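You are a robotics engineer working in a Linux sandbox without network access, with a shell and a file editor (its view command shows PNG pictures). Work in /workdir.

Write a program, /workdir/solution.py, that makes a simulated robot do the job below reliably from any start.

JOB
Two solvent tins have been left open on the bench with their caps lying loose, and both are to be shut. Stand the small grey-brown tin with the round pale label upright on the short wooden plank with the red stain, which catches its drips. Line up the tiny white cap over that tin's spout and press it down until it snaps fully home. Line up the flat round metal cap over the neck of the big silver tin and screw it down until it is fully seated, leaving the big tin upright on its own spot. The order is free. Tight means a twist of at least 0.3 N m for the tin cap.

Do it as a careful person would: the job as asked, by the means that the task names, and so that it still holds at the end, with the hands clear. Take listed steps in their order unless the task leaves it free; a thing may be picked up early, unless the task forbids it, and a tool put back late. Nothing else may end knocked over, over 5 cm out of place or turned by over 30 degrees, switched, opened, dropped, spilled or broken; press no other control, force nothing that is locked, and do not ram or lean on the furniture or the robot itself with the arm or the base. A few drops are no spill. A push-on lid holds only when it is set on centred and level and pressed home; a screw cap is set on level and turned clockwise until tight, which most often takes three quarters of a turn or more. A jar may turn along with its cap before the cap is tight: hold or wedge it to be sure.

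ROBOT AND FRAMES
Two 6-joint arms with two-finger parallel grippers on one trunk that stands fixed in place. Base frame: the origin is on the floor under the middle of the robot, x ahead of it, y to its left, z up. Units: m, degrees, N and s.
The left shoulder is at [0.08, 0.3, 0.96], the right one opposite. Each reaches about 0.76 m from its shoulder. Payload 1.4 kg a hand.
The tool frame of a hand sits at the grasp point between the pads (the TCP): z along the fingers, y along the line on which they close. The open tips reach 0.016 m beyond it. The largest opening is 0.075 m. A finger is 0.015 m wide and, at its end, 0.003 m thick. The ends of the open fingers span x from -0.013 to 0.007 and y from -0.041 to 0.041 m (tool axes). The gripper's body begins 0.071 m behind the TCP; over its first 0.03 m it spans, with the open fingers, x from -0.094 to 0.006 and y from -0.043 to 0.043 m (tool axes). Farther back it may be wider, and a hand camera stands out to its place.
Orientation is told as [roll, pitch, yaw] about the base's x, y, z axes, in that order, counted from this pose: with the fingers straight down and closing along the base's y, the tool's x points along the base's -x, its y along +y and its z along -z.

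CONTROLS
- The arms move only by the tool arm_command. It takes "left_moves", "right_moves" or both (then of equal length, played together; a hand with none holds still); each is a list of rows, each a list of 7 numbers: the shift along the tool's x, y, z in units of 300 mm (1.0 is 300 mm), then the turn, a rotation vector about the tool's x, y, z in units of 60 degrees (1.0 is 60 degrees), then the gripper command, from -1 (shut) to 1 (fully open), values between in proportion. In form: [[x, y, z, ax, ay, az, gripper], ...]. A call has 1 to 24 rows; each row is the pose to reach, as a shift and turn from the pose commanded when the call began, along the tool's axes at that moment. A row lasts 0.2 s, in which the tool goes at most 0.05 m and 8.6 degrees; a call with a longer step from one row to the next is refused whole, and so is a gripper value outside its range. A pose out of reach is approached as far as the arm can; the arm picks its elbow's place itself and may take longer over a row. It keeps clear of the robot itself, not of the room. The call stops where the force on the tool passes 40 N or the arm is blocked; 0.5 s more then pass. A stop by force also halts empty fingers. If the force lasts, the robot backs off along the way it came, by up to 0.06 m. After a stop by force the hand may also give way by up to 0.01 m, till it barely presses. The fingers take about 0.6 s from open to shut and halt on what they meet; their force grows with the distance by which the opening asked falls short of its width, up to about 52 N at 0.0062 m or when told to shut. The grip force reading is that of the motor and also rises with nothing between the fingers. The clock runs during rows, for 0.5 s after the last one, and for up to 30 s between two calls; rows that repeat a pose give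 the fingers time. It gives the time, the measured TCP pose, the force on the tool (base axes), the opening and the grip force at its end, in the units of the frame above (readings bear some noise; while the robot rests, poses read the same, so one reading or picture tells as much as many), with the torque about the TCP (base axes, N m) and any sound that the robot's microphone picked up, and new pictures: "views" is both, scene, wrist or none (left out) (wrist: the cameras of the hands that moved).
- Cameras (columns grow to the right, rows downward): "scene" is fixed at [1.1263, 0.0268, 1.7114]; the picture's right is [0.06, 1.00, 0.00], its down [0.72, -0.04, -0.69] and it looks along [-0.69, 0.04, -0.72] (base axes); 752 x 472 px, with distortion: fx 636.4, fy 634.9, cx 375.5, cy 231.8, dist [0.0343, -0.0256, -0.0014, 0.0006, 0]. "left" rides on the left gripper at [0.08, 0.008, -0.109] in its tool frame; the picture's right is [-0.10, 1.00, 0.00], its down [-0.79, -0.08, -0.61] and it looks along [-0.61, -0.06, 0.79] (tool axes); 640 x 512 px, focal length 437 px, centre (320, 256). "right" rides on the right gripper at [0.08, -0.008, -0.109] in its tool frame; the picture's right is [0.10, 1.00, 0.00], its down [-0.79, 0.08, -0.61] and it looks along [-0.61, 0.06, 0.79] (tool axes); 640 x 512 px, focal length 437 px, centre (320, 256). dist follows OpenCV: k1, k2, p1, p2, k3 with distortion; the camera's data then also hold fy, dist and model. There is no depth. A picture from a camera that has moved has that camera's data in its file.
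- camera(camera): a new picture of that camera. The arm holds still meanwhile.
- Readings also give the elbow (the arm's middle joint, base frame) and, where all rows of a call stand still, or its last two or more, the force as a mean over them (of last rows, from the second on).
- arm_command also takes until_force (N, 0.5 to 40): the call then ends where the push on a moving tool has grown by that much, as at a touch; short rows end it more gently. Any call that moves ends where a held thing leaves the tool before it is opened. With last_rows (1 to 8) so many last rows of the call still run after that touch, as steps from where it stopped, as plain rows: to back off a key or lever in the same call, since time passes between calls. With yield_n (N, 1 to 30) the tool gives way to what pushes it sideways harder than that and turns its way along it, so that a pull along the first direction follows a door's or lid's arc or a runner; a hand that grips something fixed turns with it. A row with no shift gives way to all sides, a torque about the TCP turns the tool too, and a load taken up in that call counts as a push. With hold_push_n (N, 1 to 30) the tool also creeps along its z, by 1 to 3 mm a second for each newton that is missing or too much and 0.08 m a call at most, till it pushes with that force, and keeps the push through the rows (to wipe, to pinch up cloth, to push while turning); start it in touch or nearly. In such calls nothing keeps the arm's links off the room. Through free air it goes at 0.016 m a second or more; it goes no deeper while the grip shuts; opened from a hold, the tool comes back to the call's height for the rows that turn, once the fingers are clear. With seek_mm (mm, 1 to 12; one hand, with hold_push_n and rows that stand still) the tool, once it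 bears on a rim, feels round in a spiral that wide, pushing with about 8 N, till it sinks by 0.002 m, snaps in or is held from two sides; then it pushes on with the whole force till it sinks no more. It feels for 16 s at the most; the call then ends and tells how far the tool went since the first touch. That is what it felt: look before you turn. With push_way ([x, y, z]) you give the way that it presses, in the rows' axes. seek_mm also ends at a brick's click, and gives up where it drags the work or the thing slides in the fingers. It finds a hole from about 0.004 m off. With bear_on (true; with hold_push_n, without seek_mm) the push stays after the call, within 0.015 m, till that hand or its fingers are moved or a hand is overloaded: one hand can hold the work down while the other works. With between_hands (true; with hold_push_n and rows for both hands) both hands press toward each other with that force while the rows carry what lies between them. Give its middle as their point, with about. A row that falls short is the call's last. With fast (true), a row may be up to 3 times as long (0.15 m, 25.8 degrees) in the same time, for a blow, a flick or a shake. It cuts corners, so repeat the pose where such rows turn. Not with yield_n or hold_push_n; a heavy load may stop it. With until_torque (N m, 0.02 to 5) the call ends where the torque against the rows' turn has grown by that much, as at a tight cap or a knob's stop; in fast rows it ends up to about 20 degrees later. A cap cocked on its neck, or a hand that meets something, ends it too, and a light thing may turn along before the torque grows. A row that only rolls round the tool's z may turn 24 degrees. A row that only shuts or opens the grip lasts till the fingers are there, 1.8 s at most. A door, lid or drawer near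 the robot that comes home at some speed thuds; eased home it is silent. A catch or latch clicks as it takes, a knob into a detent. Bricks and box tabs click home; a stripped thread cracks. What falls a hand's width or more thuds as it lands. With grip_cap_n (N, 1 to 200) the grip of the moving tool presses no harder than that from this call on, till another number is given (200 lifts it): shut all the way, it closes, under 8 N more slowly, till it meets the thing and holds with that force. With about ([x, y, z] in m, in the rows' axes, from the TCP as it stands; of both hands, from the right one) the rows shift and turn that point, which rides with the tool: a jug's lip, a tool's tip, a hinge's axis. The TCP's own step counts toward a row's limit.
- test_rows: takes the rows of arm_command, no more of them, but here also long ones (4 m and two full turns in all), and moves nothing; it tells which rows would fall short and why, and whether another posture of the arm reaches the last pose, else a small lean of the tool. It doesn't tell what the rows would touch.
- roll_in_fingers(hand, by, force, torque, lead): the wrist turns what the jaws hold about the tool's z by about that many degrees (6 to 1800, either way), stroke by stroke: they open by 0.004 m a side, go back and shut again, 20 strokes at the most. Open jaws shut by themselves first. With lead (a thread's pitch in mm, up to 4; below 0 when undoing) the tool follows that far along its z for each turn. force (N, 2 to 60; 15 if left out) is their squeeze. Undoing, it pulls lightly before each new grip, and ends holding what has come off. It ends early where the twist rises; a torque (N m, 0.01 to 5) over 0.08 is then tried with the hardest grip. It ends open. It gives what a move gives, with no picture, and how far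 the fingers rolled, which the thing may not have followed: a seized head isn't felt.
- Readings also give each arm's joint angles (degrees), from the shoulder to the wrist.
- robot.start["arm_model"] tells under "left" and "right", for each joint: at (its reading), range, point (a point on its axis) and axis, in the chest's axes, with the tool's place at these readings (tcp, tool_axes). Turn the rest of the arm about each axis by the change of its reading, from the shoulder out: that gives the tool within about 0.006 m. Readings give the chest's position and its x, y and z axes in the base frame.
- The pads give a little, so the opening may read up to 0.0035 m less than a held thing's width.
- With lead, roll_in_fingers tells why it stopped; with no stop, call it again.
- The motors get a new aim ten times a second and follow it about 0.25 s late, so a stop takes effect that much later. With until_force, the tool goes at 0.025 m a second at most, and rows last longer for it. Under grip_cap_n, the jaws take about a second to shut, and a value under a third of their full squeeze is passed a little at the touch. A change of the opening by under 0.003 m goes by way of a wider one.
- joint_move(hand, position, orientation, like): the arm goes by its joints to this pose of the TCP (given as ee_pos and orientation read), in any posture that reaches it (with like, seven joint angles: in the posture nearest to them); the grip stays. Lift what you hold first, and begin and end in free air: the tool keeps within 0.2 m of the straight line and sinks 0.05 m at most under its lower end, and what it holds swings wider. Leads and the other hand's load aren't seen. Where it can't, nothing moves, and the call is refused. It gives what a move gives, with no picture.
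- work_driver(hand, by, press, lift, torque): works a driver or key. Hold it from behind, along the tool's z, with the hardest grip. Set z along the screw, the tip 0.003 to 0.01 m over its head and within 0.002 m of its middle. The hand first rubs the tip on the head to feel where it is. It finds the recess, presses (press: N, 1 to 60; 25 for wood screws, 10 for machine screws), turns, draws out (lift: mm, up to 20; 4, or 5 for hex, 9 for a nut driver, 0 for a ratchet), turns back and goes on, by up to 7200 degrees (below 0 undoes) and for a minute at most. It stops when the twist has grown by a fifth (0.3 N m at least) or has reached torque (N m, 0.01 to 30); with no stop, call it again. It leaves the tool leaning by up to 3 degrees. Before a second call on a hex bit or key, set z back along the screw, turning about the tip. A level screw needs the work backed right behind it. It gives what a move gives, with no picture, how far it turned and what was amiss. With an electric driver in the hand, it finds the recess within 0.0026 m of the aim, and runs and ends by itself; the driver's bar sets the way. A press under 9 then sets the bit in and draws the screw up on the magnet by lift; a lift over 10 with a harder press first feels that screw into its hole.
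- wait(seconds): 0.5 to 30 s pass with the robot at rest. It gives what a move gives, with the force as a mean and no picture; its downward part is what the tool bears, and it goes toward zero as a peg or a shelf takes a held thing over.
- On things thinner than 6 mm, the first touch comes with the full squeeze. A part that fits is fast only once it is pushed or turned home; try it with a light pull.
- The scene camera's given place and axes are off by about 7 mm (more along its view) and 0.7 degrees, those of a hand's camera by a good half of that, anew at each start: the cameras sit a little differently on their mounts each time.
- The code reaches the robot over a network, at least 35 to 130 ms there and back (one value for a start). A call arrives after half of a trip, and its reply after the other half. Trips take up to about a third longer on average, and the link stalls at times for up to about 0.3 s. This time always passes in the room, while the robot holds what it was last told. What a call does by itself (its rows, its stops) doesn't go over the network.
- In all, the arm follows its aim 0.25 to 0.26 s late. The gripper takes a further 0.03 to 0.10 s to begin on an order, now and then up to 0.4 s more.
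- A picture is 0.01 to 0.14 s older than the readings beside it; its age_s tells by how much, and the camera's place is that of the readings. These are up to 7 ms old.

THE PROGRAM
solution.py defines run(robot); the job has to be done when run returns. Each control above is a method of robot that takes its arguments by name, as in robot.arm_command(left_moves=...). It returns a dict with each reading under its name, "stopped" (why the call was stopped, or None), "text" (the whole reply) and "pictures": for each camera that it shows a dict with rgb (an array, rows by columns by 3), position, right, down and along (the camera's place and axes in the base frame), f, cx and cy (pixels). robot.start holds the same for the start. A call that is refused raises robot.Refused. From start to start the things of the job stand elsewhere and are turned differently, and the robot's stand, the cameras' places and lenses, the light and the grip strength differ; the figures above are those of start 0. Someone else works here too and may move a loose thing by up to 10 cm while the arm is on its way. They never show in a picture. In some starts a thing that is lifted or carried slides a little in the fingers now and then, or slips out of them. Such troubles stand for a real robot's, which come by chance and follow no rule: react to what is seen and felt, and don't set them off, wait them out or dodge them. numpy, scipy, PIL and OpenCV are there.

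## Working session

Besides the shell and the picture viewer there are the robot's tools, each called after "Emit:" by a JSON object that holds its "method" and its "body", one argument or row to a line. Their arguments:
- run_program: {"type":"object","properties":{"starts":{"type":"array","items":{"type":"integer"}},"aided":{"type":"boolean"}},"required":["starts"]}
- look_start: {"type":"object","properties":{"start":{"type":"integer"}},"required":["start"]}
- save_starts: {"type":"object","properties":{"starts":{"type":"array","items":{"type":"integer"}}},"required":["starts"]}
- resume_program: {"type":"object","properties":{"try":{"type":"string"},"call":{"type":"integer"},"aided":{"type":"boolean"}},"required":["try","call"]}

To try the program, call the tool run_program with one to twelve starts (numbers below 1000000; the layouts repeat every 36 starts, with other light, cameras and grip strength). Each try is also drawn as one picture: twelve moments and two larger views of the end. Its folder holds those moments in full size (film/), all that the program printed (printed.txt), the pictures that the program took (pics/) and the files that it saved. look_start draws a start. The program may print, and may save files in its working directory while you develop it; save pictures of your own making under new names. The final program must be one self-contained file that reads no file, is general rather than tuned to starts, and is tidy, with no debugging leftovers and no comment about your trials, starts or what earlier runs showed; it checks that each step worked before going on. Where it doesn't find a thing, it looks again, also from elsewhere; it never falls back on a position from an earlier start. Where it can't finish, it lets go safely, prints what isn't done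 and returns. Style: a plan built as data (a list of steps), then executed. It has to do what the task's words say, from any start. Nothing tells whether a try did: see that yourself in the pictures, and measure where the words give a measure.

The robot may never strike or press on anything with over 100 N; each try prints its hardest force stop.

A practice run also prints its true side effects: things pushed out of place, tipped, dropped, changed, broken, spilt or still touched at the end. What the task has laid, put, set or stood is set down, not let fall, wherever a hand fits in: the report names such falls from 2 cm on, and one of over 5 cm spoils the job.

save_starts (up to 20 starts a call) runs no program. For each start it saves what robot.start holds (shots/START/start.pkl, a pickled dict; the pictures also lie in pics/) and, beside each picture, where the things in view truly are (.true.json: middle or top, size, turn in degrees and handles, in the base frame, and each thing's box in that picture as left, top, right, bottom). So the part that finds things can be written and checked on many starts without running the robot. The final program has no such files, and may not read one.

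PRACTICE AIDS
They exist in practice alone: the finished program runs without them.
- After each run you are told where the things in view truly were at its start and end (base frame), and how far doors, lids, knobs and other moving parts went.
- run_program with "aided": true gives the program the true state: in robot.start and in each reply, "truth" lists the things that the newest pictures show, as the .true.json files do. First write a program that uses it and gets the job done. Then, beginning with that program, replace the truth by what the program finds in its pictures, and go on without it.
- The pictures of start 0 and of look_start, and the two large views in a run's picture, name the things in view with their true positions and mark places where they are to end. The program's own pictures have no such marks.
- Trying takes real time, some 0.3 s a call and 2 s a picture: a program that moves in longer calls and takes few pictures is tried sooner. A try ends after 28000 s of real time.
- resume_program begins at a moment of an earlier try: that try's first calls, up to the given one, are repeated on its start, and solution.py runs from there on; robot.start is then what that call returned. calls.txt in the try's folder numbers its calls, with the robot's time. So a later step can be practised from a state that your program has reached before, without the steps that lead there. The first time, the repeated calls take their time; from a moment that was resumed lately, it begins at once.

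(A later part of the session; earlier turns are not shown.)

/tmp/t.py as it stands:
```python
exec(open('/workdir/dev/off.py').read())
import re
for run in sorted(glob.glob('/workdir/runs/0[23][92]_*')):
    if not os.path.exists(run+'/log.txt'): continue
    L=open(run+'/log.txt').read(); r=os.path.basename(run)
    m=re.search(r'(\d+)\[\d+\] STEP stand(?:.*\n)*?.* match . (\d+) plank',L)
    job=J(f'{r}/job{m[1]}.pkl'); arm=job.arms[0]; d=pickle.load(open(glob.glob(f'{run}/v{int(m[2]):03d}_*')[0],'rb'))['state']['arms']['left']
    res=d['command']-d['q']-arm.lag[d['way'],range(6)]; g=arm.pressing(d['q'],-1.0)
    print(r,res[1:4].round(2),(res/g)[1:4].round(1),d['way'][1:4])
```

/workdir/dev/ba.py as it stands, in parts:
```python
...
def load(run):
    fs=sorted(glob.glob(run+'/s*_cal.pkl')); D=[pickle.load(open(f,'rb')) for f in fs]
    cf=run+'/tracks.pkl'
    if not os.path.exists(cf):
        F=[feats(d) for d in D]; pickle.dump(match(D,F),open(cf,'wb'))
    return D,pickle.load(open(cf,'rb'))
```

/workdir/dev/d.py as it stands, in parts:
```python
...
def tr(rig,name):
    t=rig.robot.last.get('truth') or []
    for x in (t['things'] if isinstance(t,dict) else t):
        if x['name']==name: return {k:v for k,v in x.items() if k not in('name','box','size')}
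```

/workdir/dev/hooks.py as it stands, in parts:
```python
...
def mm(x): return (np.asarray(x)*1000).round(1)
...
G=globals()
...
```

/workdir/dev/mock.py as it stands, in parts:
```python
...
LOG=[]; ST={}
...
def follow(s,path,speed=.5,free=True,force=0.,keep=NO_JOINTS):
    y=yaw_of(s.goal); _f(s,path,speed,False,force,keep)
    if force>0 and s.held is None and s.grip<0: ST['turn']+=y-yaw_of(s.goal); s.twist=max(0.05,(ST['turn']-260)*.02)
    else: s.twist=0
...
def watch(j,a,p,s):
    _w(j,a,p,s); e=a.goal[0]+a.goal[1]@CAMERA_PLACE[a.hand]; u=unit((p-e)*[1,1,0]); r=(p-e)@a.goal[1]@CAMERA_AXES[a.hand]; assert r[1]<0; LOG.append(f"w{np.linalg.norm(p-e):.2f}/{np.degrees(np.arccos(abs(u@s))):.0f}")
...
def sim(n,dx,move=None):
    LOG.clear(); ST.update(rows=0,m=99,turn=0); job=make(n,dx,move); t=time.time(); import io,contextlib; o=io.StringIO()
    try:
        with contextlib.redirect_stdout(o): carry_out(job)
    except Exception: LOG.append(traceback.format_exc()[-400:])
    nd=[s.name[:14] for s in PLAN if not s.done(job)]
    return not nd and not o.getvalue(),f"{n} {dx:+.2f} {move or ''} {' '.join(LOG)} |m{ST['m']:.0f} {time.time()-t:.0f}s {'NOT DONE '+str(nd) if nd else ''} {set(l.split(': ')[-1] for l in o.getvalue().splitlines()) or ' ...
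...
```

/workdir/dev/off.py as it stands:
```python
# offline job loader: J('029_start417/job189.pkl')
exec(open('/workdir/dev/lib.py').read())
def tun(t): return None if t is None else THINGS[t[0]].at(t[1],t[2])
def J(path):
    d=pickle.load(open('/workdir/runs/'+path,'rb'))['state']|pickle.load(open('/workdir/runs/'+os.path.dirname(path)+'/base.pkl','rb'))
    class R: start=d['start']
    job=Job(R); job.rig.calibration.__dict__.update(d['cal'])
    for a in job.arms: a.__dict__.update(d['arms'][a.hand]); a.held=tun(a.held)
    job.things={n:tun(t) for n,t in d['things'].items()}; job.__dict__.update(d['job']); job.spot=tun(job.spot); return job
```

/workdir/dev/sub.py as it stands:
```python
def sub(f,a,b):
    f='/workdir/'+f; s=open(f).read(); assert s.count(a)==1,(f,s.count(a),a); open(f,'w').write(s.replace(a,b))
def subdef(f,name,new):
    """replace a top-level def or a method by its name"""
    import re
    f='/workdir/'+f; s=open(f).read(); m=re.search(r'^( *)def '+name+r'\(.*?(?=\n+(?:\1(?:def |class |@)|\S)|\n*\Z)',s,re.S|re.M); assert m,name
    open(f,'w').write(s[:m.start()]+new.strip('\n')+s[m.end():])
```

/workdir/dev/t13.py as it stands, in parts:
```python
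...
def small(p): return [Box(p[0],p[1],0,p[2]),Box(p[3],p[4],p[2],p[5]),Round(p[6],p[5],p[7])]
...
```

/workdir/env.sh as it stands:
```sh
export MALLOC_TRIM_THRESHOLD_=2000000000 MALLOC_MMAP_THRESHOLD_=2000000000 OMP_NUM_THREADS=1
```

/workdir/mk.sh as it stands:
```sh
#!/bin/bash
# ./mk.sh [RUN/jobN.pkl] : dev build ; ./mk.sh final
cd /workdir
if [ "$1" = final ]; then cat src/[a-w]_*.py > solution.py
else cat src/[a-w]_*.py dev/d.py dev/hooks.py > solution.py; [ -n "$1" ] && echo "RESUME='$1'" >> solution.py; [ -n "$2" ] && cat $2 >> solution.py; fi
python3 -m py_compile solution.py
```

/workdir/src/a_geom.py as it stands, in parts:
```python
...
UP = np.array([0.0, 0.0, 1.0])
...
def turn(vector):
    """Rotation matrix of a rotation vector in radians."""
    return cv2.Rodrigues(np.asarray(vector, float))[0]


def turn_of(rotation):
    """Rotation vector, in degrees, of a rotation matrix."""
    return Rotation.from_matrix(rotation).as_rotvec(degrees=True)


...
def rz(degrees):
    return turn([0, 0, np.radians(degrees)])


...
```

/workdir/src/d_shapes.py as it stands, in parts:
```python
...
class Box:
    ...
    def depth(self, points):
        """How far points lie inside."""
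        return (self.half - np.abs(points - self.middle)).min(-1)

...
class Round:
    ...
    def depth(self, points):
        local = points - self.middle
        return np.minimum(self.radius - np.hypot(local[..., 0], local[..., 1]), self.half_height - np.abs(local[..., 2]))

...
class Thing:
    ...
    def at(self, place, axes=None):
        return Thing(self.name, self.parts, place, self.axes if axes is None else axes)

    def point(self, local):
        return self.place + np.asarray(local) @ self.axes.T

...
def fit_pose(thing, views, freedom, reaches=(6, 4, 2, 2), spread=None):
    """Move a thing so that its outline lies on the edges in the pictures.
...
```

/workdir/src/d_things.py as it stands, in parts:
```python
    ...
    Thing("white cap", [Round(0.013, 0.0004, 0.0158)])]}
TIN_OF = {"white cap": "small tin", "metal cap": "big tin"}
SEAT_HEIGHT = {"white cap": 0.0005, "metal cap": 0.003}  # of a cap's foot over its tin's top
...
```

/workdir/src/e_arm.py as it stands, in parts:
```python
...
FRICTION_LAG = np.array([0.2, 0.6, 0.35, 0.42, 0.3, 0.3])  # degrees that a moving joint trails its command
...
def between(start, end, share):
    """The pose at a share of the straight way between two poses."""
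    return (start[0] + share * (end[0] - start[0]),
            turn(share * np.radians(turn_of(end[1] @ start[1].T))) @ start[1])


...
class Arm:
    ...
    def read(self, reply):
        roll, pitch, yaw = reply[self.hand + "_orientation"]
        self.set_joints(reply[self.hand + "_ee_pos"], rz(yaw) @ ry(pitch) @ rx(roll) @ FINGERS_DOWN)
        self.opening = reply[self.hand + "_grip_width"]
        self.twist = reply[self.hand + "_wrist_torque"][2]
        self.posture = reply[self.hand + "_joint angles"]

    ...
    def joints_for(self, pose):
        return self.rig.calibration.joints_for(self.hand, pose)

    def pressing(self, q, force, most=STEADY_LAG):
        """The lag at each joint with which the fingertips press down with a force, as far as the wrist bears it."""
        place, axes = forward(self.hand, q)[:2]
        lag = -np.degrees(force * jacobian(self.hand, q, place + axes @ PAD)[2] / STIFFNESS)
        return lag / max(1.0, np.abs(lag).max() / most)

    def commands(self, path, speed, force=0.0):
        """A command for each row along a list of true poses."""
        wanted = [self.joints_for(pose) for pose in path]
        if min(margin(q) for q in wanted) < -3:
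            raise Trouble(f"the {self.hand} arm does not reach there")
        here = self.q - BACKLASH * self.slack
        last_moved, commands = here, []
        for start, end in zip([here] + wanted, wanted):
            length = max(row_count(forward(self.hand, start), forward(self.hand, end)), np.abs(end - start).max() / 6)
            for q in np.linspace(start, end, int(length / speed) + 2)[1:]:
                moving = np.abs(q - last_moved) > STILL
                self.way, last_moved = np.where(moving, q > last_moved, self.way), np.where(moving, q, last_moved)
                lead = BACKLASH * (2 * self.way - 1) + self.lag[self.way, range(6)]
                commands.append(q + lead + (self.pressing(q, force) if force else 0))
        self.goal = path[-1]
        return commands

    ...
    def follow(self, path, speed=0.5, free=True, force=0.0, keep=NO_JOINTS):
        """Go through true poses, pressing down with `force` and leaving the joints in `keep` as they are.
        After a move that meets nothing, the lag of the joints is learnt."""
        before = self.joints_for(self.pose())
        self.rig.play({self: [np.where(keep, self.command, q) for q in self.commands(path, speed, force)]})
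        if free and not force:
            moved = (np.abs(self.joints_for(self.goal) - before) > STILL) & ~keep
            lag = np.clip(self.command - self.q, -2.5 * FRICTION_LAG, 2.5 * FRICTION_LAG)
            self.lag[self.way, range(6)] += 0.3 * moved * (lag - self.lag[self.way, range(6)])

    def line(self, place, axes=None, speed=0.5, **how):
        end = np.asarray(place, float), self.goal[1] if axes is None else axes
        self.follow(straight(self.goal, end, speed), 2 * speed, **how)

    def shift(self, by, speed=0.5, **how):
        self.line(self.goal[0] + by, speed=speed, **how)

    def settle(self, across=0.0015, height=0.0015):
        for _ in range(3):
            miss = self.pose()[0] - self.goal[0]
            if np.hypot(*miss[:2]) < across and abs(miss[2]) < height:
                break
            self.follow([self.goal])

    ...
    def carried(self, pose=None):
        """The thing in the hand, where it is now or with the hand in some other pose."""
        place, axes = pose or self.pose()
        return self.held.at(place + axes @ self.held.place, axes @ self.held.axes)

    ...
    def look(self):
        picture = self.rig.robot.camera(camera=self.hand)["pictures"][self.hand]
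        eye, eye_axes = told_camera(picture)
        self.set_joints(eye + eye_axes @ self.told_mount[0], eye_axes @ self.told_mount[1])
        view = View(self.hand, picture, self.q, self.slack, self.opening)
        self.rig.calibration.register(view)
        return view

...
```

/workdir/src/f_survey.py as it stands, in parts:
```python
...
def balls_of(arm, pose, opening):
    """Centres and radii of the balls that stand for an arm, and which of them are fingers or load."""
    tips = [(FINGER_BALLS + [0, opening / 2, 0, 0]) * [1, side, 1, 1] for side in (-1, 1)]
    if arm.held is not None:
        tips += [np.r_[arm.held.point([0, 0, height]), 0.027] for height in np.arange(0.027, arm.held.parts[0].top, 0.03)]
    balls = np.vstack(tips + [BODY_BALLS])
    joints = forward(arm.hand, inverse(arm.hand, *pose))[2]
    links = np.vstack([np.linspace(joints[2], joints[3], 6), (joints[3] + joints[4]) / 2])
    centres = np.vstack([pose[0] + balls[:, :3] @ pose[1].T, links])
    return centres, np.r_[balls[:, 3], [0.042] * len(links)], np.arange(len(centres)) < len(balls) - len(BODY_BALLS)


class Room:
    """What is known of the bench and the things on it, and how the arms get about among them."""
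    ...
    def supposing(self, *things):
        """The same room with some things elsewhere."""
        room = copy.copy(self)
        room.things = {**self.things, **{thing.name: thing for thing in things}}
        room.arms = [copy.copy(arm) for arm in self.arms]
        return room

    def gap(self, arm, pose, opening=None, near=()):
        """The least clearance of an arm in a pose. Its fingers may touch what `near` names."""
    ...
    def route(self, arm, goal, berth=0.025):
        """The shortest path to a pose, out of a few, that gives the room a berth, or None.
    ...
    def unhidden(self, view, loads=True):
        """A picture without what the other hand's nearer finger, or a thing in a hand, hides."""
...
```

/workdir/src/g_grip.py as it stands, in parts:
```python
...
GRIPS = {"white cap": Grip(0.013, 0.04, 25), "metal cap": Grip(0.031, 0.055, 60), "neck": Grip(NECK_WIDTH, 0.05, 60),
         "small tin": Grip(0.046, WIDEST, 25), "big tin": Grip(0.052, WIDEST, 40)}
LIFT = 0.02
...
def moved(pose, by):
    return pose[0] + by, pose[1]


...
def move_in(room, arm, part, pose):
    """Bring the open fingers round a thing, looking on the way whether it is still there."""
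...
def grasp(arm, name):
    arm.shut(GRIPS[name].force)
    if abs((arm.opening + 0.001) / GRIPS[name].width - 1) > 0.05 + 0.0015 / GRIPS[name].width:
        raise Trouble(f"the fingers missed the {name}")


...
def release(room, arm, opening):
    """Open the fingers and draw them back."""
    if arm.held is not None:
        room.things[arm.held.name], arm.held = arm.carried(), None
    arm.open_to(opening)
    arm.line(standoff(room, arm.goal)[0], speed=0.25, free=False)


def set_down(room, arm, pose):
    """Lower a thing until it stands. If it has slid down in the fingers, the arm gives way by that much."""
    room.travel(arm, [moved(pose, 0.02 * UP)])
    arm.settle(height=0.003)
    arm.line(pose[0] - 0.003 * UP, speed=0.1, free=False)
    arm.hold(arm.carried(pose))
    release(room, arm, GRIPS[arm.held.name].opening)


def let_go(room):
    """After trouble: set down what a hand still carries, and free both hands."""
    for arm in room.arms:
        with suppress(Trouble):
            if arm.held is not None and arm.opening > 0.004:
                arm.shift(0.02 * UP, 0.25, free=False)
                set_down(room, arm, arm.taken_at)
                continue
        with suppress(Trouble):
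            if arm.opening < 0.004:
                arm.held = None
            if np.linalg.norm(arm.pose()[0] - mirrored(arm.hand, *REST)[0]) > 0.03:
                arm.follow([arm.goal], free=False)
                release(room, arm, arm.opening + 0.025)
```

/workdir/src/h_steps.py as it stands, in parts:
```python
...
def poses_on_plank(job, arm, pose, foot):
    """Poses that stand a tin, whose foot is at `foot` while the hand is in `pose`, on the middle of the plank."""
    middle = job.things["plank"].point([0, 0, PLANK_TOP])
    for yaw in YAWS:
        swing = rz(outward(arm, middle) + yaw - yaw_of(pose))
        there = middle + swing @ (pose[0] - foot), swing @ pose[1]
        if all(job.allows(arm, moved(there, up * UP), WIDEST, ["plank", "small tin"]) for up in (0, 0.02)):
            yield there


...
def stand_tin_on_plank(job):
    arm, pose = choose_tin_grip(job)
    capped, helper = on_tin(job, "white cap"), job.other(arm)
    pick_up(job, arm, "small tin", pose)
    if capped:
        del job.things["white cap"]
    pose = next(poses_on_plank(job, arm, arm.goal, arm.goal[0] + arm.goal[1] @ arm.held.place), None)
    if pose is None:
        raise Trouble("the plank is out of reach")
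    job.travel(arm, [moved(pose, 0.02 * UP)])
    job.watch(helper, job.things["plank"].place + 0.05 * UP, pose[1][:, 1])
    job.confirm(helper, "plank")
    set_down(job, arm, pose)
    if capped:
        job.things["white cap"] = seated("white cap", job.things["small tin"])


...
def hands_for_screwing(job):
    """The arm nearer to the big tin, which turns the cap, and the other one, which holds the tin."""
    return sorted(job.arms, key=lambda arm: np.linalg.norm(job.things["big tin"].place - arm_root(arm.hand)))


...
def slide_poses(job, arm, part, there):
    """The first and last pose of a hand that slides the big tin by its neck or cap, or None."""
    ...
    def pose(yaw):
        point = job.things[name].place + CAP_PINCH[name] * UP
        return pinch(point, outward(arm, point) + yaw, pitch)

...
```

```bash
cd /workdir; . env.sh; sed -i "s#runs/0\[23\]\[92\]_\*#runs/0[23][92]_start???*#" /tmp/t.py; python3 /tmp/t.py; cat > dev/x_slide.py <<'EOF'

def tell(job,arm,tag):
    job.rig.robot.camera(camera='left'); t=tr(job.rig,'thinner tin')
    print('EXP',tag,'dp',mm(arm.pose()[0]-arm.goal[0]),'dR',turn_of(arm.pose()[1]@arm.goal[1].T).round(1),'hand',mm(arm.pose()[0]).round(),t and list(t.values()))
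def experiment(job):
    arm,other=hands_for_screwing(job); tin=job.things['big tin']
    job.watch(other,tin.place+[0,0,.1],np.array([-.5,.86,0]))
    there=tin.at(tin.place+[-.045,0,0],rz(12)@tin.axes)
    for W,up in ((5,.002),(6.5,.004),(7.5,.005)):
        for a,b in ((tin,there),(there,tin)):
            job.things['big tin']=a
            start,end=slide_poses(job,arm,'neck',b)
            v=job.unhidden(other.look()); s=fit_pose(a,[v],np.eye(6)[:1],(12,6,3))
            t=tr(job.rig,'thinner tin'); 
            if 'T0' not in G: G['T0']=np.array(t['centre'])-tin.place
            d=(np.array(t['centre'])-G['T0']-a.place)*[1,1,0]; job.things['big tin']=a.at(a.place+d); start=moved(start,d)
            move_in(job,arm,'neck',start); grasp(arm,'neck'); start=arm.goal; tell(job,arm,f'W{W} grasp')
            arm.follow([moved(start,up*UP)],force=-W); tell(job,arm,'lift')
            arm.line(*moved(between(start,end,.5),up*UP),speed=.15,force=-W); tell(job,arm,'half')
            arm.line(*moved(end,up*UP),speed=.15,force=-W); tell(job,arm,'end')
            arm.follow([(np.r_[arm.pose()[0][:2],end[0][2]],end[1])],free=False); tell(job,arm,'down')
            job.things['big tin']=b; release(job,arm,.05); tell(job,arm,'off')
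EOF
./mk.sh 032_start1083/job132.pkl dev/x_slide.py
```

```text
029_start333 [ 0.81 -3.26 -0.01] [-1.7 10.1  0. ] [1 0 1]
029_start341 [-0.34 -1.04 -0.92] [0.8 3.5 0.9] [1 0 1]
029_start356 [-0.37  0.07 -1.07] [ 0.9 -0.2  1.1] [1 0 1]
029_start367 [-0.61 -0.51 -1.4 ] [1.6 1.8 1.6] [0 1 0]
029_start372 [-0.44 -0.28 -1.37] [1.3 0.9 1.5] [1 1 0]
029_start388 [-0.47 -0.4  -1.11] [1.3 1.4 1.2] [0 1 0]
029_start395 [-0.68 -0.61 -1.12] [2.2 2.1 1.3] [1 1 0]
029_start403 [-0.4  -0.77 -0.66] [1.1 2.7 0.8] [0 1 0]
029_start417 [-0.74 -0.19 -1.57] [2.  0.6 1.7] [0 1 0]
029_start424 [-0.93 -0.28 -1.25] [2.5 0.9 1.3] [1 1 0]
029_start438 [-0.54 -0.67 -1.31] [1.2 2.3 1.3] [1 0 1]
029_start445 [-0.66 -0.41 -0.82] [2.  1.5 1. ] [0 1 0]
032_start1083 [-0.43 -0.61 -1.68] [1.1 2.  1.6] [1 1 0]
032_start123466 [-0.84 -0.53 -1.11] [2.1 1.7 1.1] [1 1 0]
032_start2216 [-0.57 -0.49 -0.81] [1.7 1.7 1. ] [0 1 0]
032_start40541 [-0.37 -0.92 -0.61] [1.1 3.2 0.7] [0 1 0]
032_start468 [-0.08 -1.83 -0.93] [0.2 6.5 1.1] [1 0 1]
032_start477 [-0.33 -0.82 -1.15] [0.7 2.6 1. ] [1 0 1]
032_start499 [-0.55 -0.63 -1.28] [1.5 2.  1.1] [1 1 0]
032_start503 [-0.51 -0.33 -0.7 ] [1.6 1.1 0.8] [1 1 0]
032_start517 [-0.58 -0.19 -1.29] [1.7 0.7 1.7] [0 1 0]
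032_start5530 [-0.86 -0.2  -1.29] [2.1 0.6 1.3] [0 1 0]
032_start654321 [-0.64 -0.57 -0.98] [1.8 1.9 1. ] [0 1 0]
032_start77558 [-0.52 -0.47 -1.03] [1.6 1.6 1.2] [0 1 0]/tmp/t.py:9: RuntimeWarning: divide by zero encountered in divide
  print(r,res[1:4].round(2),(res/g)[1:4].round(1),d['way'][1:4])
```

Emit:
{"method": "resume_program", "body": {
  "try": "032_start1083",
  "call": 132,
  "aided": true
}}

```text
start 1083: the program ran to its end; ended at 365 s after 122 calls; force stops 0; side effects: none; picture: runs/033_start1083/film.png
truly, at the start (base frame, m): naphtha tin middle [0.62, -0.02, 0.962], turned -90.0 degrees; finish test plank middle [0.614, 0.222, 0.91], turned 56.0 degrees; thinner tin middle [0.64, -0.22, 0.993], turned -90.0 degrees; tin cap middle [0.58, -0.12, 0.906], turned -90.0 degrees; spout cap middle [0.57, 0.05, 0.908], turned -90.0 degrees
truly, at the end (base frame, m): naphtha tin middle [0.615, 0.223, 0.982], turned -98.0 degrees; finish test plank middle [0.614, 0.222, 0.91], turned 56.0 degrees; thinner tin middle [0.633, -0.224, 0.993], turned -90.0 degrees; tin cap middle [0.58, -0.12, 0.906], turned -90.0 degrees; black probe lead middle [0.855, -0.052, 0.903]; iron cord middle [0.855, -0.429, 0.906]; spout cap middle [0.615, 0.223, 1.04], turned -96.0 degrees
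truly, parts that move: heat dial turns from 0 (shut) to 240 (open) degrees: 0 at the start, 0 to 0 on the way, 0 at the end
5], -77.0, 3, [0.9, 1.091]]
EXP down dp [ 3.7 -3.8  1.8] dR [-0.6 -0.7 -0.9] hand [ 619. -255. 1089.] [[0.615, -0.228, 0.994], -77.0, 2, [0.9, 1.088]]
EXP off dp [ 0.4 -1.7  0.5] dR [ 0.  -0.1  0.1] hand [ 568. -280. 1096.] [[0.619, -0.228, 0.993], -78.0, 0, [0.9, 1.086]]
EXP W6.5 grasp dp [-0.6  0.6 -0. ] dR [-0.2 -0.  -0.2] hand [ 625. -251. 1087.] [[0.619, -0.228, 0.993], -78.0, 0, [0.9, 1.086]]
EXP lift dp [ 0.9  0.3 -1.7] dR [-0.  -0.1 -0.2] hand [ 626. -251. 1089.] [[0.62, -0.228, 0.993], -78.0, 0, [0.9, 1.086]]
EXP half dp [-2.6 -0.7 -0.8] dR [-0.6  0.1  0.3] hand [ 631. -248. 1090.] [[0.626, -0.226, 0.994], -84.0, 1, [0.9, 1.088]]
EXP end dp [-2.3 -2.1 -1.1] dR [-0.4  0.2  0.4] hand [ 639. -245. 1090.] [[0.636, -0.223, 0.994], -89.0, 1, [0.9, 1.087]]
EXP down dp [-2.9 -0.7  0.2] dR [-0.2  0.2  0. ] hand [ 636. -246. 1087.] [[0.635, -0.223, 0.993], -90.0, 0, [0.9, 1.086]]
EXP off dp [ 1.  -0.2 -0.2] dR [ 0.1 -0.   0.2] hand [ 585. -242. 1095.] [[0.634, -0.223, 0.993], -90.0, 0, [0.9, 1.086]]
EXP W7.5 grasp dp [-0.2  0.7  0.3] dR [-0.1 -0.2  0. ] hand [ 636. -248. 1087.] [[0.634, -0.223, 0.993], -90.0, 0, [0.9, 1.086]]
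EXP lift dp [1.3 0.6 6.1] dR [-0.1 -0.9  0.3] hand [ 637. -248. 1098.] [[0.63, -0.229, 1.0], -88.0, 4, [0.904, 1.096]]
EXP half dp [ 7.1 -3.4  3. ] dR [-0.6 -1.5 -0.6] hand [ 626. -251. 1095.] [[0.618, -0.231, 0.997], -83.0, 4, [0.901, 1.093]]
EXP end dp [12.2 -3.5  9.5] dR [-0.7 -3.6 -0.6] hand [ 614. -250. 1102.] [[0.616, -0.226, 1.005], -77.0, 5, [0.908, 1.101]]
EXP down dp [ 1.6 -3.   2.1] dR [-0.6 -0.8 -0.7] hand [ 616. -253. 1089.] [[0.616, -0.225, 0.995], -76.0, 5, [0.9, 1.09]]
EXP off dp [1.8 0.3 1.2] dR [-0.1 -0.4 -0. ] hand [ 569. -277. 1096.] [[0.622, -0.224, 0.993], -78.0, 0, [0.9, 1.086]]
EXP W7.5 grasp dp [-0.1  0.1  0.5] dR [-0.1 -0.1 -0. ] hand [ 628. -248. 1087.] [[0.622, -0.224, 0.993], -78.0, 0, [0.9, 1.086]]
EXP lift dp [ 1.7 -0.1  2.6] dR [-0.  -0.9  0.1] hand [ 630. -248. 1094.] [[0.624, -0.225, 0.997], -77.0, 0, [0.904, 1.091]]
EXP half dp [-0.5 -1.3  4.5] dR [-0.8 -0.5  0.1] hand [ 634. -247. 1096.] [[0.631, -0.225, 0.999], -83.0, 1, [0.905, 1.093]]
EXP end dp [-2.3 -1.5  3.5] dR [-0.5 -0.2  0. ] hand [ 639. -244. 1095.] [[0.637, -0.223, 0.998], -89.0, 1, [0.905, 1.092]]
EXP down dp [-3.3 -2.6  1.1] dR [-0.2  0.6 -0.1] hand [ 636. -247. 1088.] [[0.634, -0.224, 0.993], -90.0, 1, [0.9, 1.087]]
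EXP off dp [ 0.8  0.3 -0.3] dR [-0.1  0.1  0.4] hand [ 585. -241. 1095.] [[0.633, -0.224, 0.993], -90.0, 0, [0.9, 1.086]]
```

```bash
cd /workdir; grep EXP runs/033_start1083/log.txt | head -17 | cut -c5-170
```

```text
W5 grasp dp [ 0.4  0.4 -0.7] dR [0.1 0.2 0.1] hand [ 642. -245. 1086.] [[0.64, -0.22, 0.993], -90.0, 0, [0.9, 1.086]]
lift dp [ 1.3  0.5 -0.8] dR [0.1 0.2 0.1] hand [ 643. -245. 1088.] [[0.64, -0.22, 0.993], -90.0, 0, [0.9, 1.086]]
half dp [ 5.2 -1.7  0.4] dR [-0.  -0.9 -0.5] hand [ 627. -248. 1089.] [[0.624, -0.223, 0.994], -84.0, 1, [0.9, 1.087]]
end dp [11.9 -5.6  0.4] dR [-0.8 -2.3 -1.2] hand [ 614. -252. 1089.] [[0.616, -0.224, 0.995], -78.0, 6, [0.9, 1.09]]
down dp [ 4.1 -0.3  1.1] dR [-0.6 -1.3 -0.2] hand [ 618. -252. 1088.] [[0.617, -0.224, 0.995], -77.0, 4, [0.9, 1.09]]
off dp [ 2.  -1.4  0.3] dR [-0.2 -0.2 -0.1] hand [ 568. -280. 1095.] [[0.623, -0.223, 0.993], -78.0, 0, [0.9, 1.086]]
W5 grasp dp [ 0.  -0.3 -0.9] dR [ 0.  -0.  -0.2] hand [ 630. -247. 1086.] [[0.623, -0.223, 0.993], -78.0, 0, [0.9, 1.086]]
lift dp [ 0.8  0.8 -1.1] dR [0.1 0.1 0. ] hand [ 630. -246. 1088.] [[0.624, -0.223, 0.993], -78.0, 0, [0.9, 1.086]]
half dp [-3.5  0.6 -0.3] dR [0.  0.8 0.8] hand [ 632. -244. 1089.] [[0.625, -0.221, 0.994], -83.0, 1, [0.9, 1.087]]
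end dp [-3.7  0.7 -0.2] dR [0.1 0.8 0.6] hand [ 637. -242. 1089.] [[0.631, -0.22, 0.994], -89.0, 3, [0.9, 1.088]]
down dp [-4.7 -0.6 -0.2] dR [-0.1  0.7  0.4] hand [ 633. -243. 1087.] [[0.629, -0.22, 0.994], -89.0, 1, [0.9, 1.087]]
off dp [-0.9  0.4  0.1] dR [-0.2 -0.1  0.3] hand [ 582. -238. 1095.] [[0.627, -0.22, 0.993], -89.0, 0, [0.9, 1.086]]
W6.5 grasp dp [0.8 0.5 0.7] dR [-0.2  0.1  0.1] hand [ 629. -245. 1088.] [[0.627, -0.22, 0.993], -89.0, 0, [0.9, 1.086]]
lift dp [-0.  -2.  -1.1] dR [-0.1  0.1 -0.1] hand [ 629. -248. 1090.] [[0.625, -0.223, 0.993], -89.0, 1, [0.9, 1.087]]
half dp [ 6.8 -3.2 -0.7] dR [-0.4 -1.  -0.6] hand [ 622. -249. 1090.] [[0.619, -0.225, 0.994], -83.0, 1, [0.9, 1.087]]
end dp [13.4 -4.9  2.1] dR [-1.1 -2.7 -0.9] hand [ 616. -251. 1093.] [[0.614, -0.227, 0.995], -77.0, 3, [0.9, 1.091]]
down dp [ 3.7 -3.8  1.8] dR [-0.6 -0.7 -0.9] hand [ 619. -255. 1089.] [[0.615, -0.228, 0.994], -77.0, 2, [0.9, 1.088]]
```

```bash
cd /workdir; . env.sh; cat > /tmp/t.py <<'EOF'
exec(open('/workdir/dev/off.py').read())
job=J('032_start1083/job132.pkl'); arm=job.arms[1]; tin=job.things['big tin']; print(job.rig.calibration.errors['right'])
there=tin.at(tin.place+[-.045,0,0],rz(12)@tin.axes)
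s,e=slide_poses(job,arm,'neck',there)
for k in (0,.5,1):
    p=between(s,e,k); q=arm.joints_for(p); print(p[0],q,arm.pressing(q,-5),arm.pressing(q,-7.5),job.supposing(there).gap(arm,p,.025,['big tin']))
import pickle
st=pickle.load(open('/workdir/runs/032_start1083/base.pkl','rb'))['start']
print([j['range'] for j in st['arm_model']['right']['joints']] if 'joints' in st['arm_model']['right'] else st['arm_model']['right'])
for f in sorted(glob.glob('/workdir/runs/033_start1083/v*'))[:6]: print(f)
EOF
python3 /tmp/t.py; sed -n 1,30p runs/033_start1083/log.txt | grep "~" | cut -c1-150
```

```text
[ 0.49  0.78  0.24 -2.3  -1.48 -4.42  4.99 -1.71 -7.09  0.55 -0.48 -0.03 -0.55  4.33  1.63  0.2  -0.81]
[ 0.64 -0.24  1.09] [ 3.97 35.61 47.43 43.11  4.25  2.33] [ 0.   -2.02 -1.47 -5.    0.25  0.1 ] [ 0.   -3.03 -2.2  -7.5   0.38  0.15] 0.03655366562466008
[ 0.62 -0.24  1.09] [ 2.67 29.78 56.7  40.14 10.22 -1.92] [ 0.   -1.95 -1.48 -4.91  0.51  0.1 ] [ 0.   -2.92 -2.21 -7.37  0.76  0.16] 0.04377838459058722
[ 0.6  -0.25  1.09] [ 1.3  25.24 63.34 38.98 16.2  -6.36] [ 0.   -1.87 -1.47 -4.76  0.77  0.11] [ 0.   -2.8  -2.2  -7.14  1.16  0.16] 0.04377838459058722
{'at': [0.31, 26.81, 0.0, 93.37, 59.97, 90.1, -0.27], 'range': [[-148.0, 173.0], [-88.0, 118.0], [0.0, 0.0], [2.0, 175.0], [-88.0, 88.0], [2.0, 178.0], [-118.0, 118.0]], 'point': [[0.06, -0.3, -0.0409], [0.08, -0.2999, 0.0], [0.08, -0.2999, 0.0], [0.1991, -0.2992, 0.2356], [0.441, -0.2979, 0.1643], [0.4803, -0.2977, 0.0902], [0.4407, -0.298, 0.055]], 'axis': [[0.0, 0.0, 1.0], [-0.0054, 1.0, 0.0], [0.0, 0.0, 0.0], [-0.0054, 1.0, 0.0], [-0.0054, 1.0, 0.0], [-1.0, -0.0054, 0.0026], [-0.0025, -0.0017, -1.0]], 'slides': [False, False, False, False, False, False, False], 'tcp': [0.3964, -0.2987, -0.0758], 'tool_axes': [[-0.9999, -0.0101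, 0.0026], [-0.0101, 0.9999, -0.0017], [-0.0025, -0.0017, -1.0]]}
/workdir/runs/033_start1083/v135_left.pkl
/workdir/runs/033_start1083/v138_right.pkl
/workdir/runs/033_start1083/v140_right.pkl
/workdir/runs/033_start1083/v155_left.pkl
/workdir/runs/033_start1083/v158_right.pkl
/workdir/runs/033_start1083/v160_right.pkl
144[264]     ~ r F -5 yaw 18 dp [ 1.3  0.5 -0.8] dR [0.1 0.2 0.1] T 0.06 w 0.025 f [-15.6, -0.8, -12.6]
146[267]     ~ r F -5 yaw 24 dp [ 5.2 -1.7  0.4] dR [-0.  -0.9 -0.5] T -0.1 w 0.025 f [13.9, 0.6, 2.5]
148[269]     ~ r F -5 yaw 30 dp [11.9 -5.6  0.4] dR [-0.8 -2.3 -1.2] T -0.26 w 0.025 f [-1.4, 1.6, -6.5]
150[270]     ~ r F 0.0 yaw 30 dp [ 4.1 -0.3  1.1] dR [-0.6 -1.3 -0.2] T -0.2 w 0.025 f [0.2, 2.0, 0.2]
153[273]     ~ r F 0.0 yaw 30 dp [ 2.  -1.4  0.3] dR [-0.2 -0.2 -0.1] T -0.08 w 0.0502 f [5.6, -0.9, 2.9]
164[283]     ~ r F -5 yaw 9 dp [ 0.8  0.8 -1.1] dR [0.1 0.1 0. ] T -0.03 w 0.0252 f [-11.6, -1.9, -13.1]
166[285]     ~ r F -5 yaw 3 dp [-3.5  0.6 -0.3] dR [0.  0.8 0.8] T 0.13 w 0.0252 f [-9.3, -1.2, -9.6]
168[288]     ~ r F -5 yaw -3 dp [-3.7  0.7 -0.2] dR [0.1 0.8 0.6] T 0.15 w 0.0252 f [-15.6, -2.2, -13.4]
170[288]     ~ r F 0.0 yaw -3 dp [-4.7 -0.6 -0.2] dR [-0.1  0.7  0.4] T 0.09 w 0.0252 f [7.4, 1.0, 6.3]
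```

```bash
cd /workdir; . env.sh; cat > /tmp/t.py <<'EOF'
exec(open('/workdir/dev/off.py').read())
job=J('032_start1083/job132.pkl'); arm=job.arms[1]; tin=job.things['big tin']; print(arm.lag)
there=tin.at(tin.place+[-.045,0,0],rz(12)@tin.axes)
s,e=slide_poses(job,arm,'neck',there)
for k,dp,dR in [(0,[1.3,.5,-.8],[.1,.2,.1]),(.5,[5.2,-1.7,.4],[0,-.9,-.5]),(1,[11.9,-5.6,.4],[-.8,-2.3,-1.2]),(0,[1.3,.6,6.1],[-.1,-.9,.3]),(.5,[7.1,-3.4,3],[-.6,-1.5,-.6]),(1,[12.2,-3.5,9.5],[-.7,-3.6,-.6]),(1,[1.7,-.1,2.6],[0,-.9,.1]),(.5,[-.5,-1.3,4.5],[-.8,-.5,.1]),(0,[-2.3,-1.5,3.5],[-.5,-.2,0])]:
    p=between(s,e,k); q=arm.joints_for(p); print(k,q.round(),arm.joints_for((p[0]+np.array(dp)/1000,turn(np.radians(dR))@p[1]))-q)
EOF
python3 /tmp/t.py
```

```text
[[-0.27 -0.63 -0.19 -0.59 -0.28 -0.35]
 [ 0.25  0.64  0.38  0.34  0.32  0.24]]
0 [ 4. 36. 47. 43.  4.  2.] [-0.01  0.68 -1.07  0.58  0.15  0.03]
0.5 [ 3. 30. 57. 40. 10. -2.] [-0.11  0.46 -0.18 -1.22 -0.35  0.18]
1 [ 1. 25. 63. 39. 16. -6.] [-0.22  0.76  0.21 -3.24 -1.3  -0.15]
0 [ 4. 36. 47. 43.  4.  2.] [ 0.04 -0.01 -0.83 -0.05  0.12 -0.29]
0.5 [ 3. 30. 57. 40. 10. -2.] [-0.13  0.6  -0.68 -1.36 -0.77 -0.3 ]
1 [ 1. 25. 63. 39. 16. -6.] [-0.12  0.28 -0.28 -3.49 -0.86 -0.41]
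1 [ 1. 25. 63. 39. 16. -6.] [-0.04 -0.26  0.37 -0.99  0.09 -0.11]
0.5 [ 3. 30. 57. 40. 10. -2.] [ 0.05 -0.23 -0.48  0.36 -0.44 -0.71]
0 [ 4. 36. 47. 43.  4.  2.] [-0.02 -0.63  0.3   0.19 -0.28 -0.43]
```

```bash
cd /workdir; . env.sh; ls runs/033_start1083/pics | head -40 | tr '\n' ' '; python3 - <<'EOF'
import cv2,glob,numpy as np
f=sorted(glob.glob('/workdir/runs/033_start1083/pics/*left.png')); print(len(f))
ims=[cv2.rotate(cv2.imread(x),cv2.ROTATE_180) for x in f]
sel=[1,4,6,29-2,29] if len(f)>29 else range(5)
cv2.imwrite('/workdir/pics/a.png',np.hstack([ims[i][:,80:560] for i in (1,4,30)]))
EOF
```

```text
162_left.json 162_left.png 165_right.json 165_right.png 167_right.json 167_right.png 171_left.json 171_left.png 173_left.json 173_left.png 175_left.json 175_left.png 177_left.json 177_left.png 179_left.json 179_left.png 182_left.json 182_left.png 183_left.json 183_left.png 186_right.json 186_right.png 189_right.json 189_right.png 192_left.json 192_left.png 194_left.json 194_left.png 196_left.json 196_left.png 198_left.json 198_left.png 200_left.json 200_left.png 203_left.json 203_left.png 204_left.json 204_left.png 208_right.json 208_right.png 42
```

View /workdir/pics/a.png

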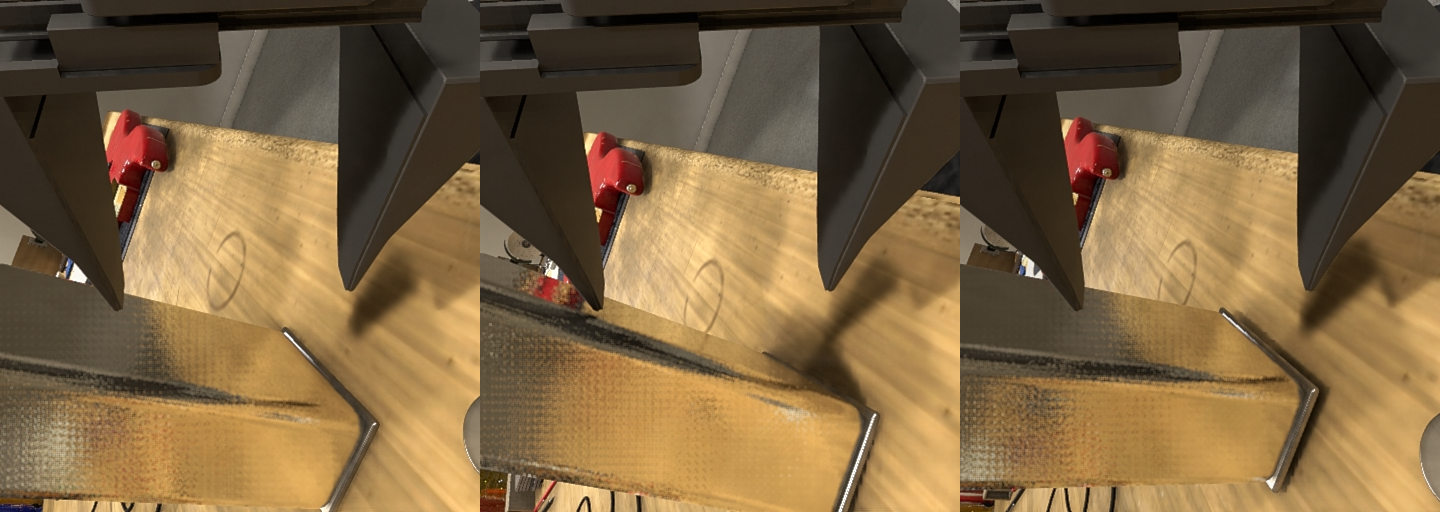

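```bash
cd /workdir; . env.sh; cat > /tmp/p4.py <<'EOF'
exec(open('/workdir/dev/sub.py').read())
sub('src/d_things.py','''TIN_OF = {''','''WEIGHT = {"small tin": 1.4, "white cap": 0.0, "metal cap": 0.0}  # N, as far as the arm gives way under it
TIN_OF = {''')
sub('src/e_arm.py','''    def commands(self, path, speed, force=0.0):''','''    def load(self):
        return 0.0 if self.held is None else WEIGHT[self.held.name]

    def commands(self, path, speed, force=0.0):''')
sub('src/e_arm.py','commands.append(q + lead + (self.pressing(q, force) if force else 0))','commands.append(q + lead + self.pressing(q, force - self.load()))')
sub('src/e_arm.py','lag = np.clip(self.command - self.q, -2.5 * FRICTION_LAG, 2.5 * FRICTION_LAG)','lag = np.clip(self.command - self.q + self.pressing(self.q, self.load()), -2.5 * FRICTION_LAG, 2.5 * FRICTION_LAG)')
subdef('src/g_grip.py','set_down','''
def set_down(room, arm, pose):
    """Lower a thing until it stands. If it has slid down in the fingers, it stands sooner, and the hand stays there."""
    room.travel(arm, [moved(pose, LIFT * UP)])
    arm.settle(0.002, 0.003)
    arm.line(pose[0] - 0.003 * UP, speed=0.1, free=False)
    name = arm.held.name
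    room.things[name], arm.held = arm.carried(pose), None
    arm.line(np.r_[pose[0][:2], arm.pose()[0][2] - 0.002], speed=0.1, free=False)
    release(room, arm, GRIPS[name].opening)
''')
sub('src/h_steps.py','job.travel(arm, [moved(pose, 0.02 * UP)])','job.travel(arm, [moved(pose, LIFT * UP)])')
sub('src/h_steps.py','for up in (0, 0.02))','for up in (0, LIFT))')
sub('src/g_grip.py','arm.shift(0.02 * UP, 0.25, free=False)','arm.shift(LIFT * UP, 0.25, free=False)')
EOF
python3 /tmp/p4.py; cat > dev/t46.py <<'EOF'
import sys
exec(open('/workdir/dev/mock.py').read().split("if __name__")[0])
_t=Room.travel
def travel(j,a,goals):
    goals=list(goals) if a.held else goals
    if a.held:
        p=next(filter(None,(j.route(a,g,b) for g in goals for b in (.025,.011)))); h=[a.carried(x).place for x in p]
        pl=j.things['plank']; rim=np.array([[x,y,0] for x in(-.021,.021) for y in(-.013,.013)])
        g=min(-pl.depth(a.carried(x).point(rim)).max() for x in p)
        if len(p)>2: LOG.append(f"<{a.held.name} max {max(x[2] for x in h)-.9:.3f} rows {len(p)} gap {g:.3f}>")
    _t(j,a,goals)
Room.travel=travel
PLAN=PLAN[:3]
import re
for n in eval(sys.argv[1]): print(n,re.findall('<small.*?>',sim(n,0)[1]))
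EOF
python3 dev/t46.py "range(36)" | paste - - -
```

```text
0 ['<small tin max 0.100 rows 15 gap 0.020>']	1 ['<small tin max 0.090 rows 12 gap 0.016>']	2 ['<small tin max 0.090 rows 17 gap 0.020>']
3 ['<small tin max 0.090 rows 16 gap 0.020>']	4 ['<small tin max 0.090 rows 19 gap 0.020>']	5 ['<small tin max 0.070 rows 14 gap 0.020>']
6 ['<small tin max 0.100 rows 17 gap 0.020>']	7 ['<small tin max 0.090 rows 20 gap 0.020>']	8 ['<small tin max 0.090 rows 11 gap 0.009>']
9 ['<small tin max 0.070 rows 15 gap 0.020>']	10 ['<small tin max 0.090 rows 19 gap 0.020>']	11 ['<small tin max 0.090 rows 15 gap 0.020>']
12 ['<small tin max 0.090 rows 19 gap 0.020>']	13 ['<small tin max 0.070 rows 14 gap 0.020>']	14 ['<small tin max 0.070 rows 13 gap 0.020>']
15 ['<small tin max 0.100 rows 20 gap 0.020>']	16 ['<small tin max 0.090 rows 19 gap 0.020>']	17 ['<small tin max 0.100 rows 20 gap 0.020>']
18 ['<small tin max 0.090 rows 17 gap 0.020>']	19 ['<small tin max 0.090 rows 19 gap 0.020>']	20 ['<small tin max 0.070 rows 14 gap 0.020>']
21 ['<small tin max 0.090 rows 16 gap 0.020>']	22 ['<small tin max 0.090 rows 20 gap 0.020>']	23 ['<small tin max 0.100 rows 17 gap 0.020>']
24 ['<small tin max 0.090 rows 18 gap 0.020>']	25 ['<small tin max 0.090 rows 14 gap 0.020>']	26 ['<small tin max 0.070 rows 18 gap 0.020>']
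27 ['<small tin max 0.070 rows 11 gap 0.020>']	28 ['<small tin max 0.090 rows 14 gap 0.020>']	29 ['<small tin max 0.090 rows 17 gap 0.020>']
30 ['<small tin max 0.090 rows 16 gap 0.020>']	31 ['<small tin max 0.090 rows 16 gap 0.020>']	32 ['<small tin max 0.090 rows 20 gap 0.020>']
33 ['<small tin max 0.090 rows 16 gap 0.020>']	34 ['<small tin max 0.090 rows 18 gap 0.020>']	35 ['<small tin max 0.090 rows 19 gap 0.020>']
```

```bash
cd /workdir; . env.sh; python3 - <<'EOF'
exec(open('/workdir/dev/sub.py').read())
sub('src/f_survey.py','np.arange(0.027, arm.held.parts[0].top, 0.03)','np.arange(0.017, arm.held.parts[0].top, 0.03)')
EOF
python3 dev/t46.py "range(0,36)" | sed "s/small tin//; s/['<>]//g" | paste - - - -; ./mk.sh
```

```text
0 [ max 0.100 rows 15 gap 0.020]	1 [ max 0.100 rows 14 gap 0.020]	2 [ max 0.090 rows 17 gap 0.020]	3 [ max 0.090 rows 16 gap 0.020]
4 [ max 0.090 rows 19 gap 0.020]	5 [ max 0.070 rows 14 gap 0.020]	6 [ max 0.100 rows 17 gap 0.020]	7 [ max 0.090 rows 20 gap 0.020]
8 [ max 0.100 rows 13 gap 0.016]	9 [ max 0.070 rows 15 gap 0.020]	10 [ max 0.090 rows 19 gap 0.020]	11 [ max 0.090 rows 15 gap 0.020]
12 [ max 0.090 rows 19 gap 0.020]	13 [ max 0.070 rows 14 gap 0.020]	14 [ max 0.070 rows 13 gap 0.020]	15 [ max 0.100 rows 20 gap 0.020]
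16 [ max 0.090 rows 19 gap 0.020]	17 [ max 0.100 rows 20 gap 0.020]	18 [ max 0.090 rows 17 gap 0.020]	19 [ max 0.090 rows 19 gap 0.020]
20 [ max 0.070 rows 14 gap 0.020]	21 [ max 0.090 rows 16 gap 0.020]	22 [ max 0.090 rows 20 gap 0.020]	23 [ max 0.100 rows 17 gap 0.020]
24 [ max 0.090 rows 18 gap 0.020]	25 [ max 0.090 rows 14 gap 0.020]	26 [ max 0.070 rows 18 gap 0.020]	27 [ max 0.070 rows 11 gap 0.020]
28 [ max 0.090 rows 14 gap 0.020]	29 [ max 0.090 rows 17 gap 0.020]	30 [ max 0.090 rows 16 gap 0.020]	31 [ max 0.090 rows 16 gap 0.020]
32 [ max 0.090 rows 20 gap 0.020]	33 [ max 0.090 rows 16 gap 0.020]	34 [ max 0.090 rows 18 gap 0.020]	35 [ max 0.090 rows 19 gap 0.020]
```

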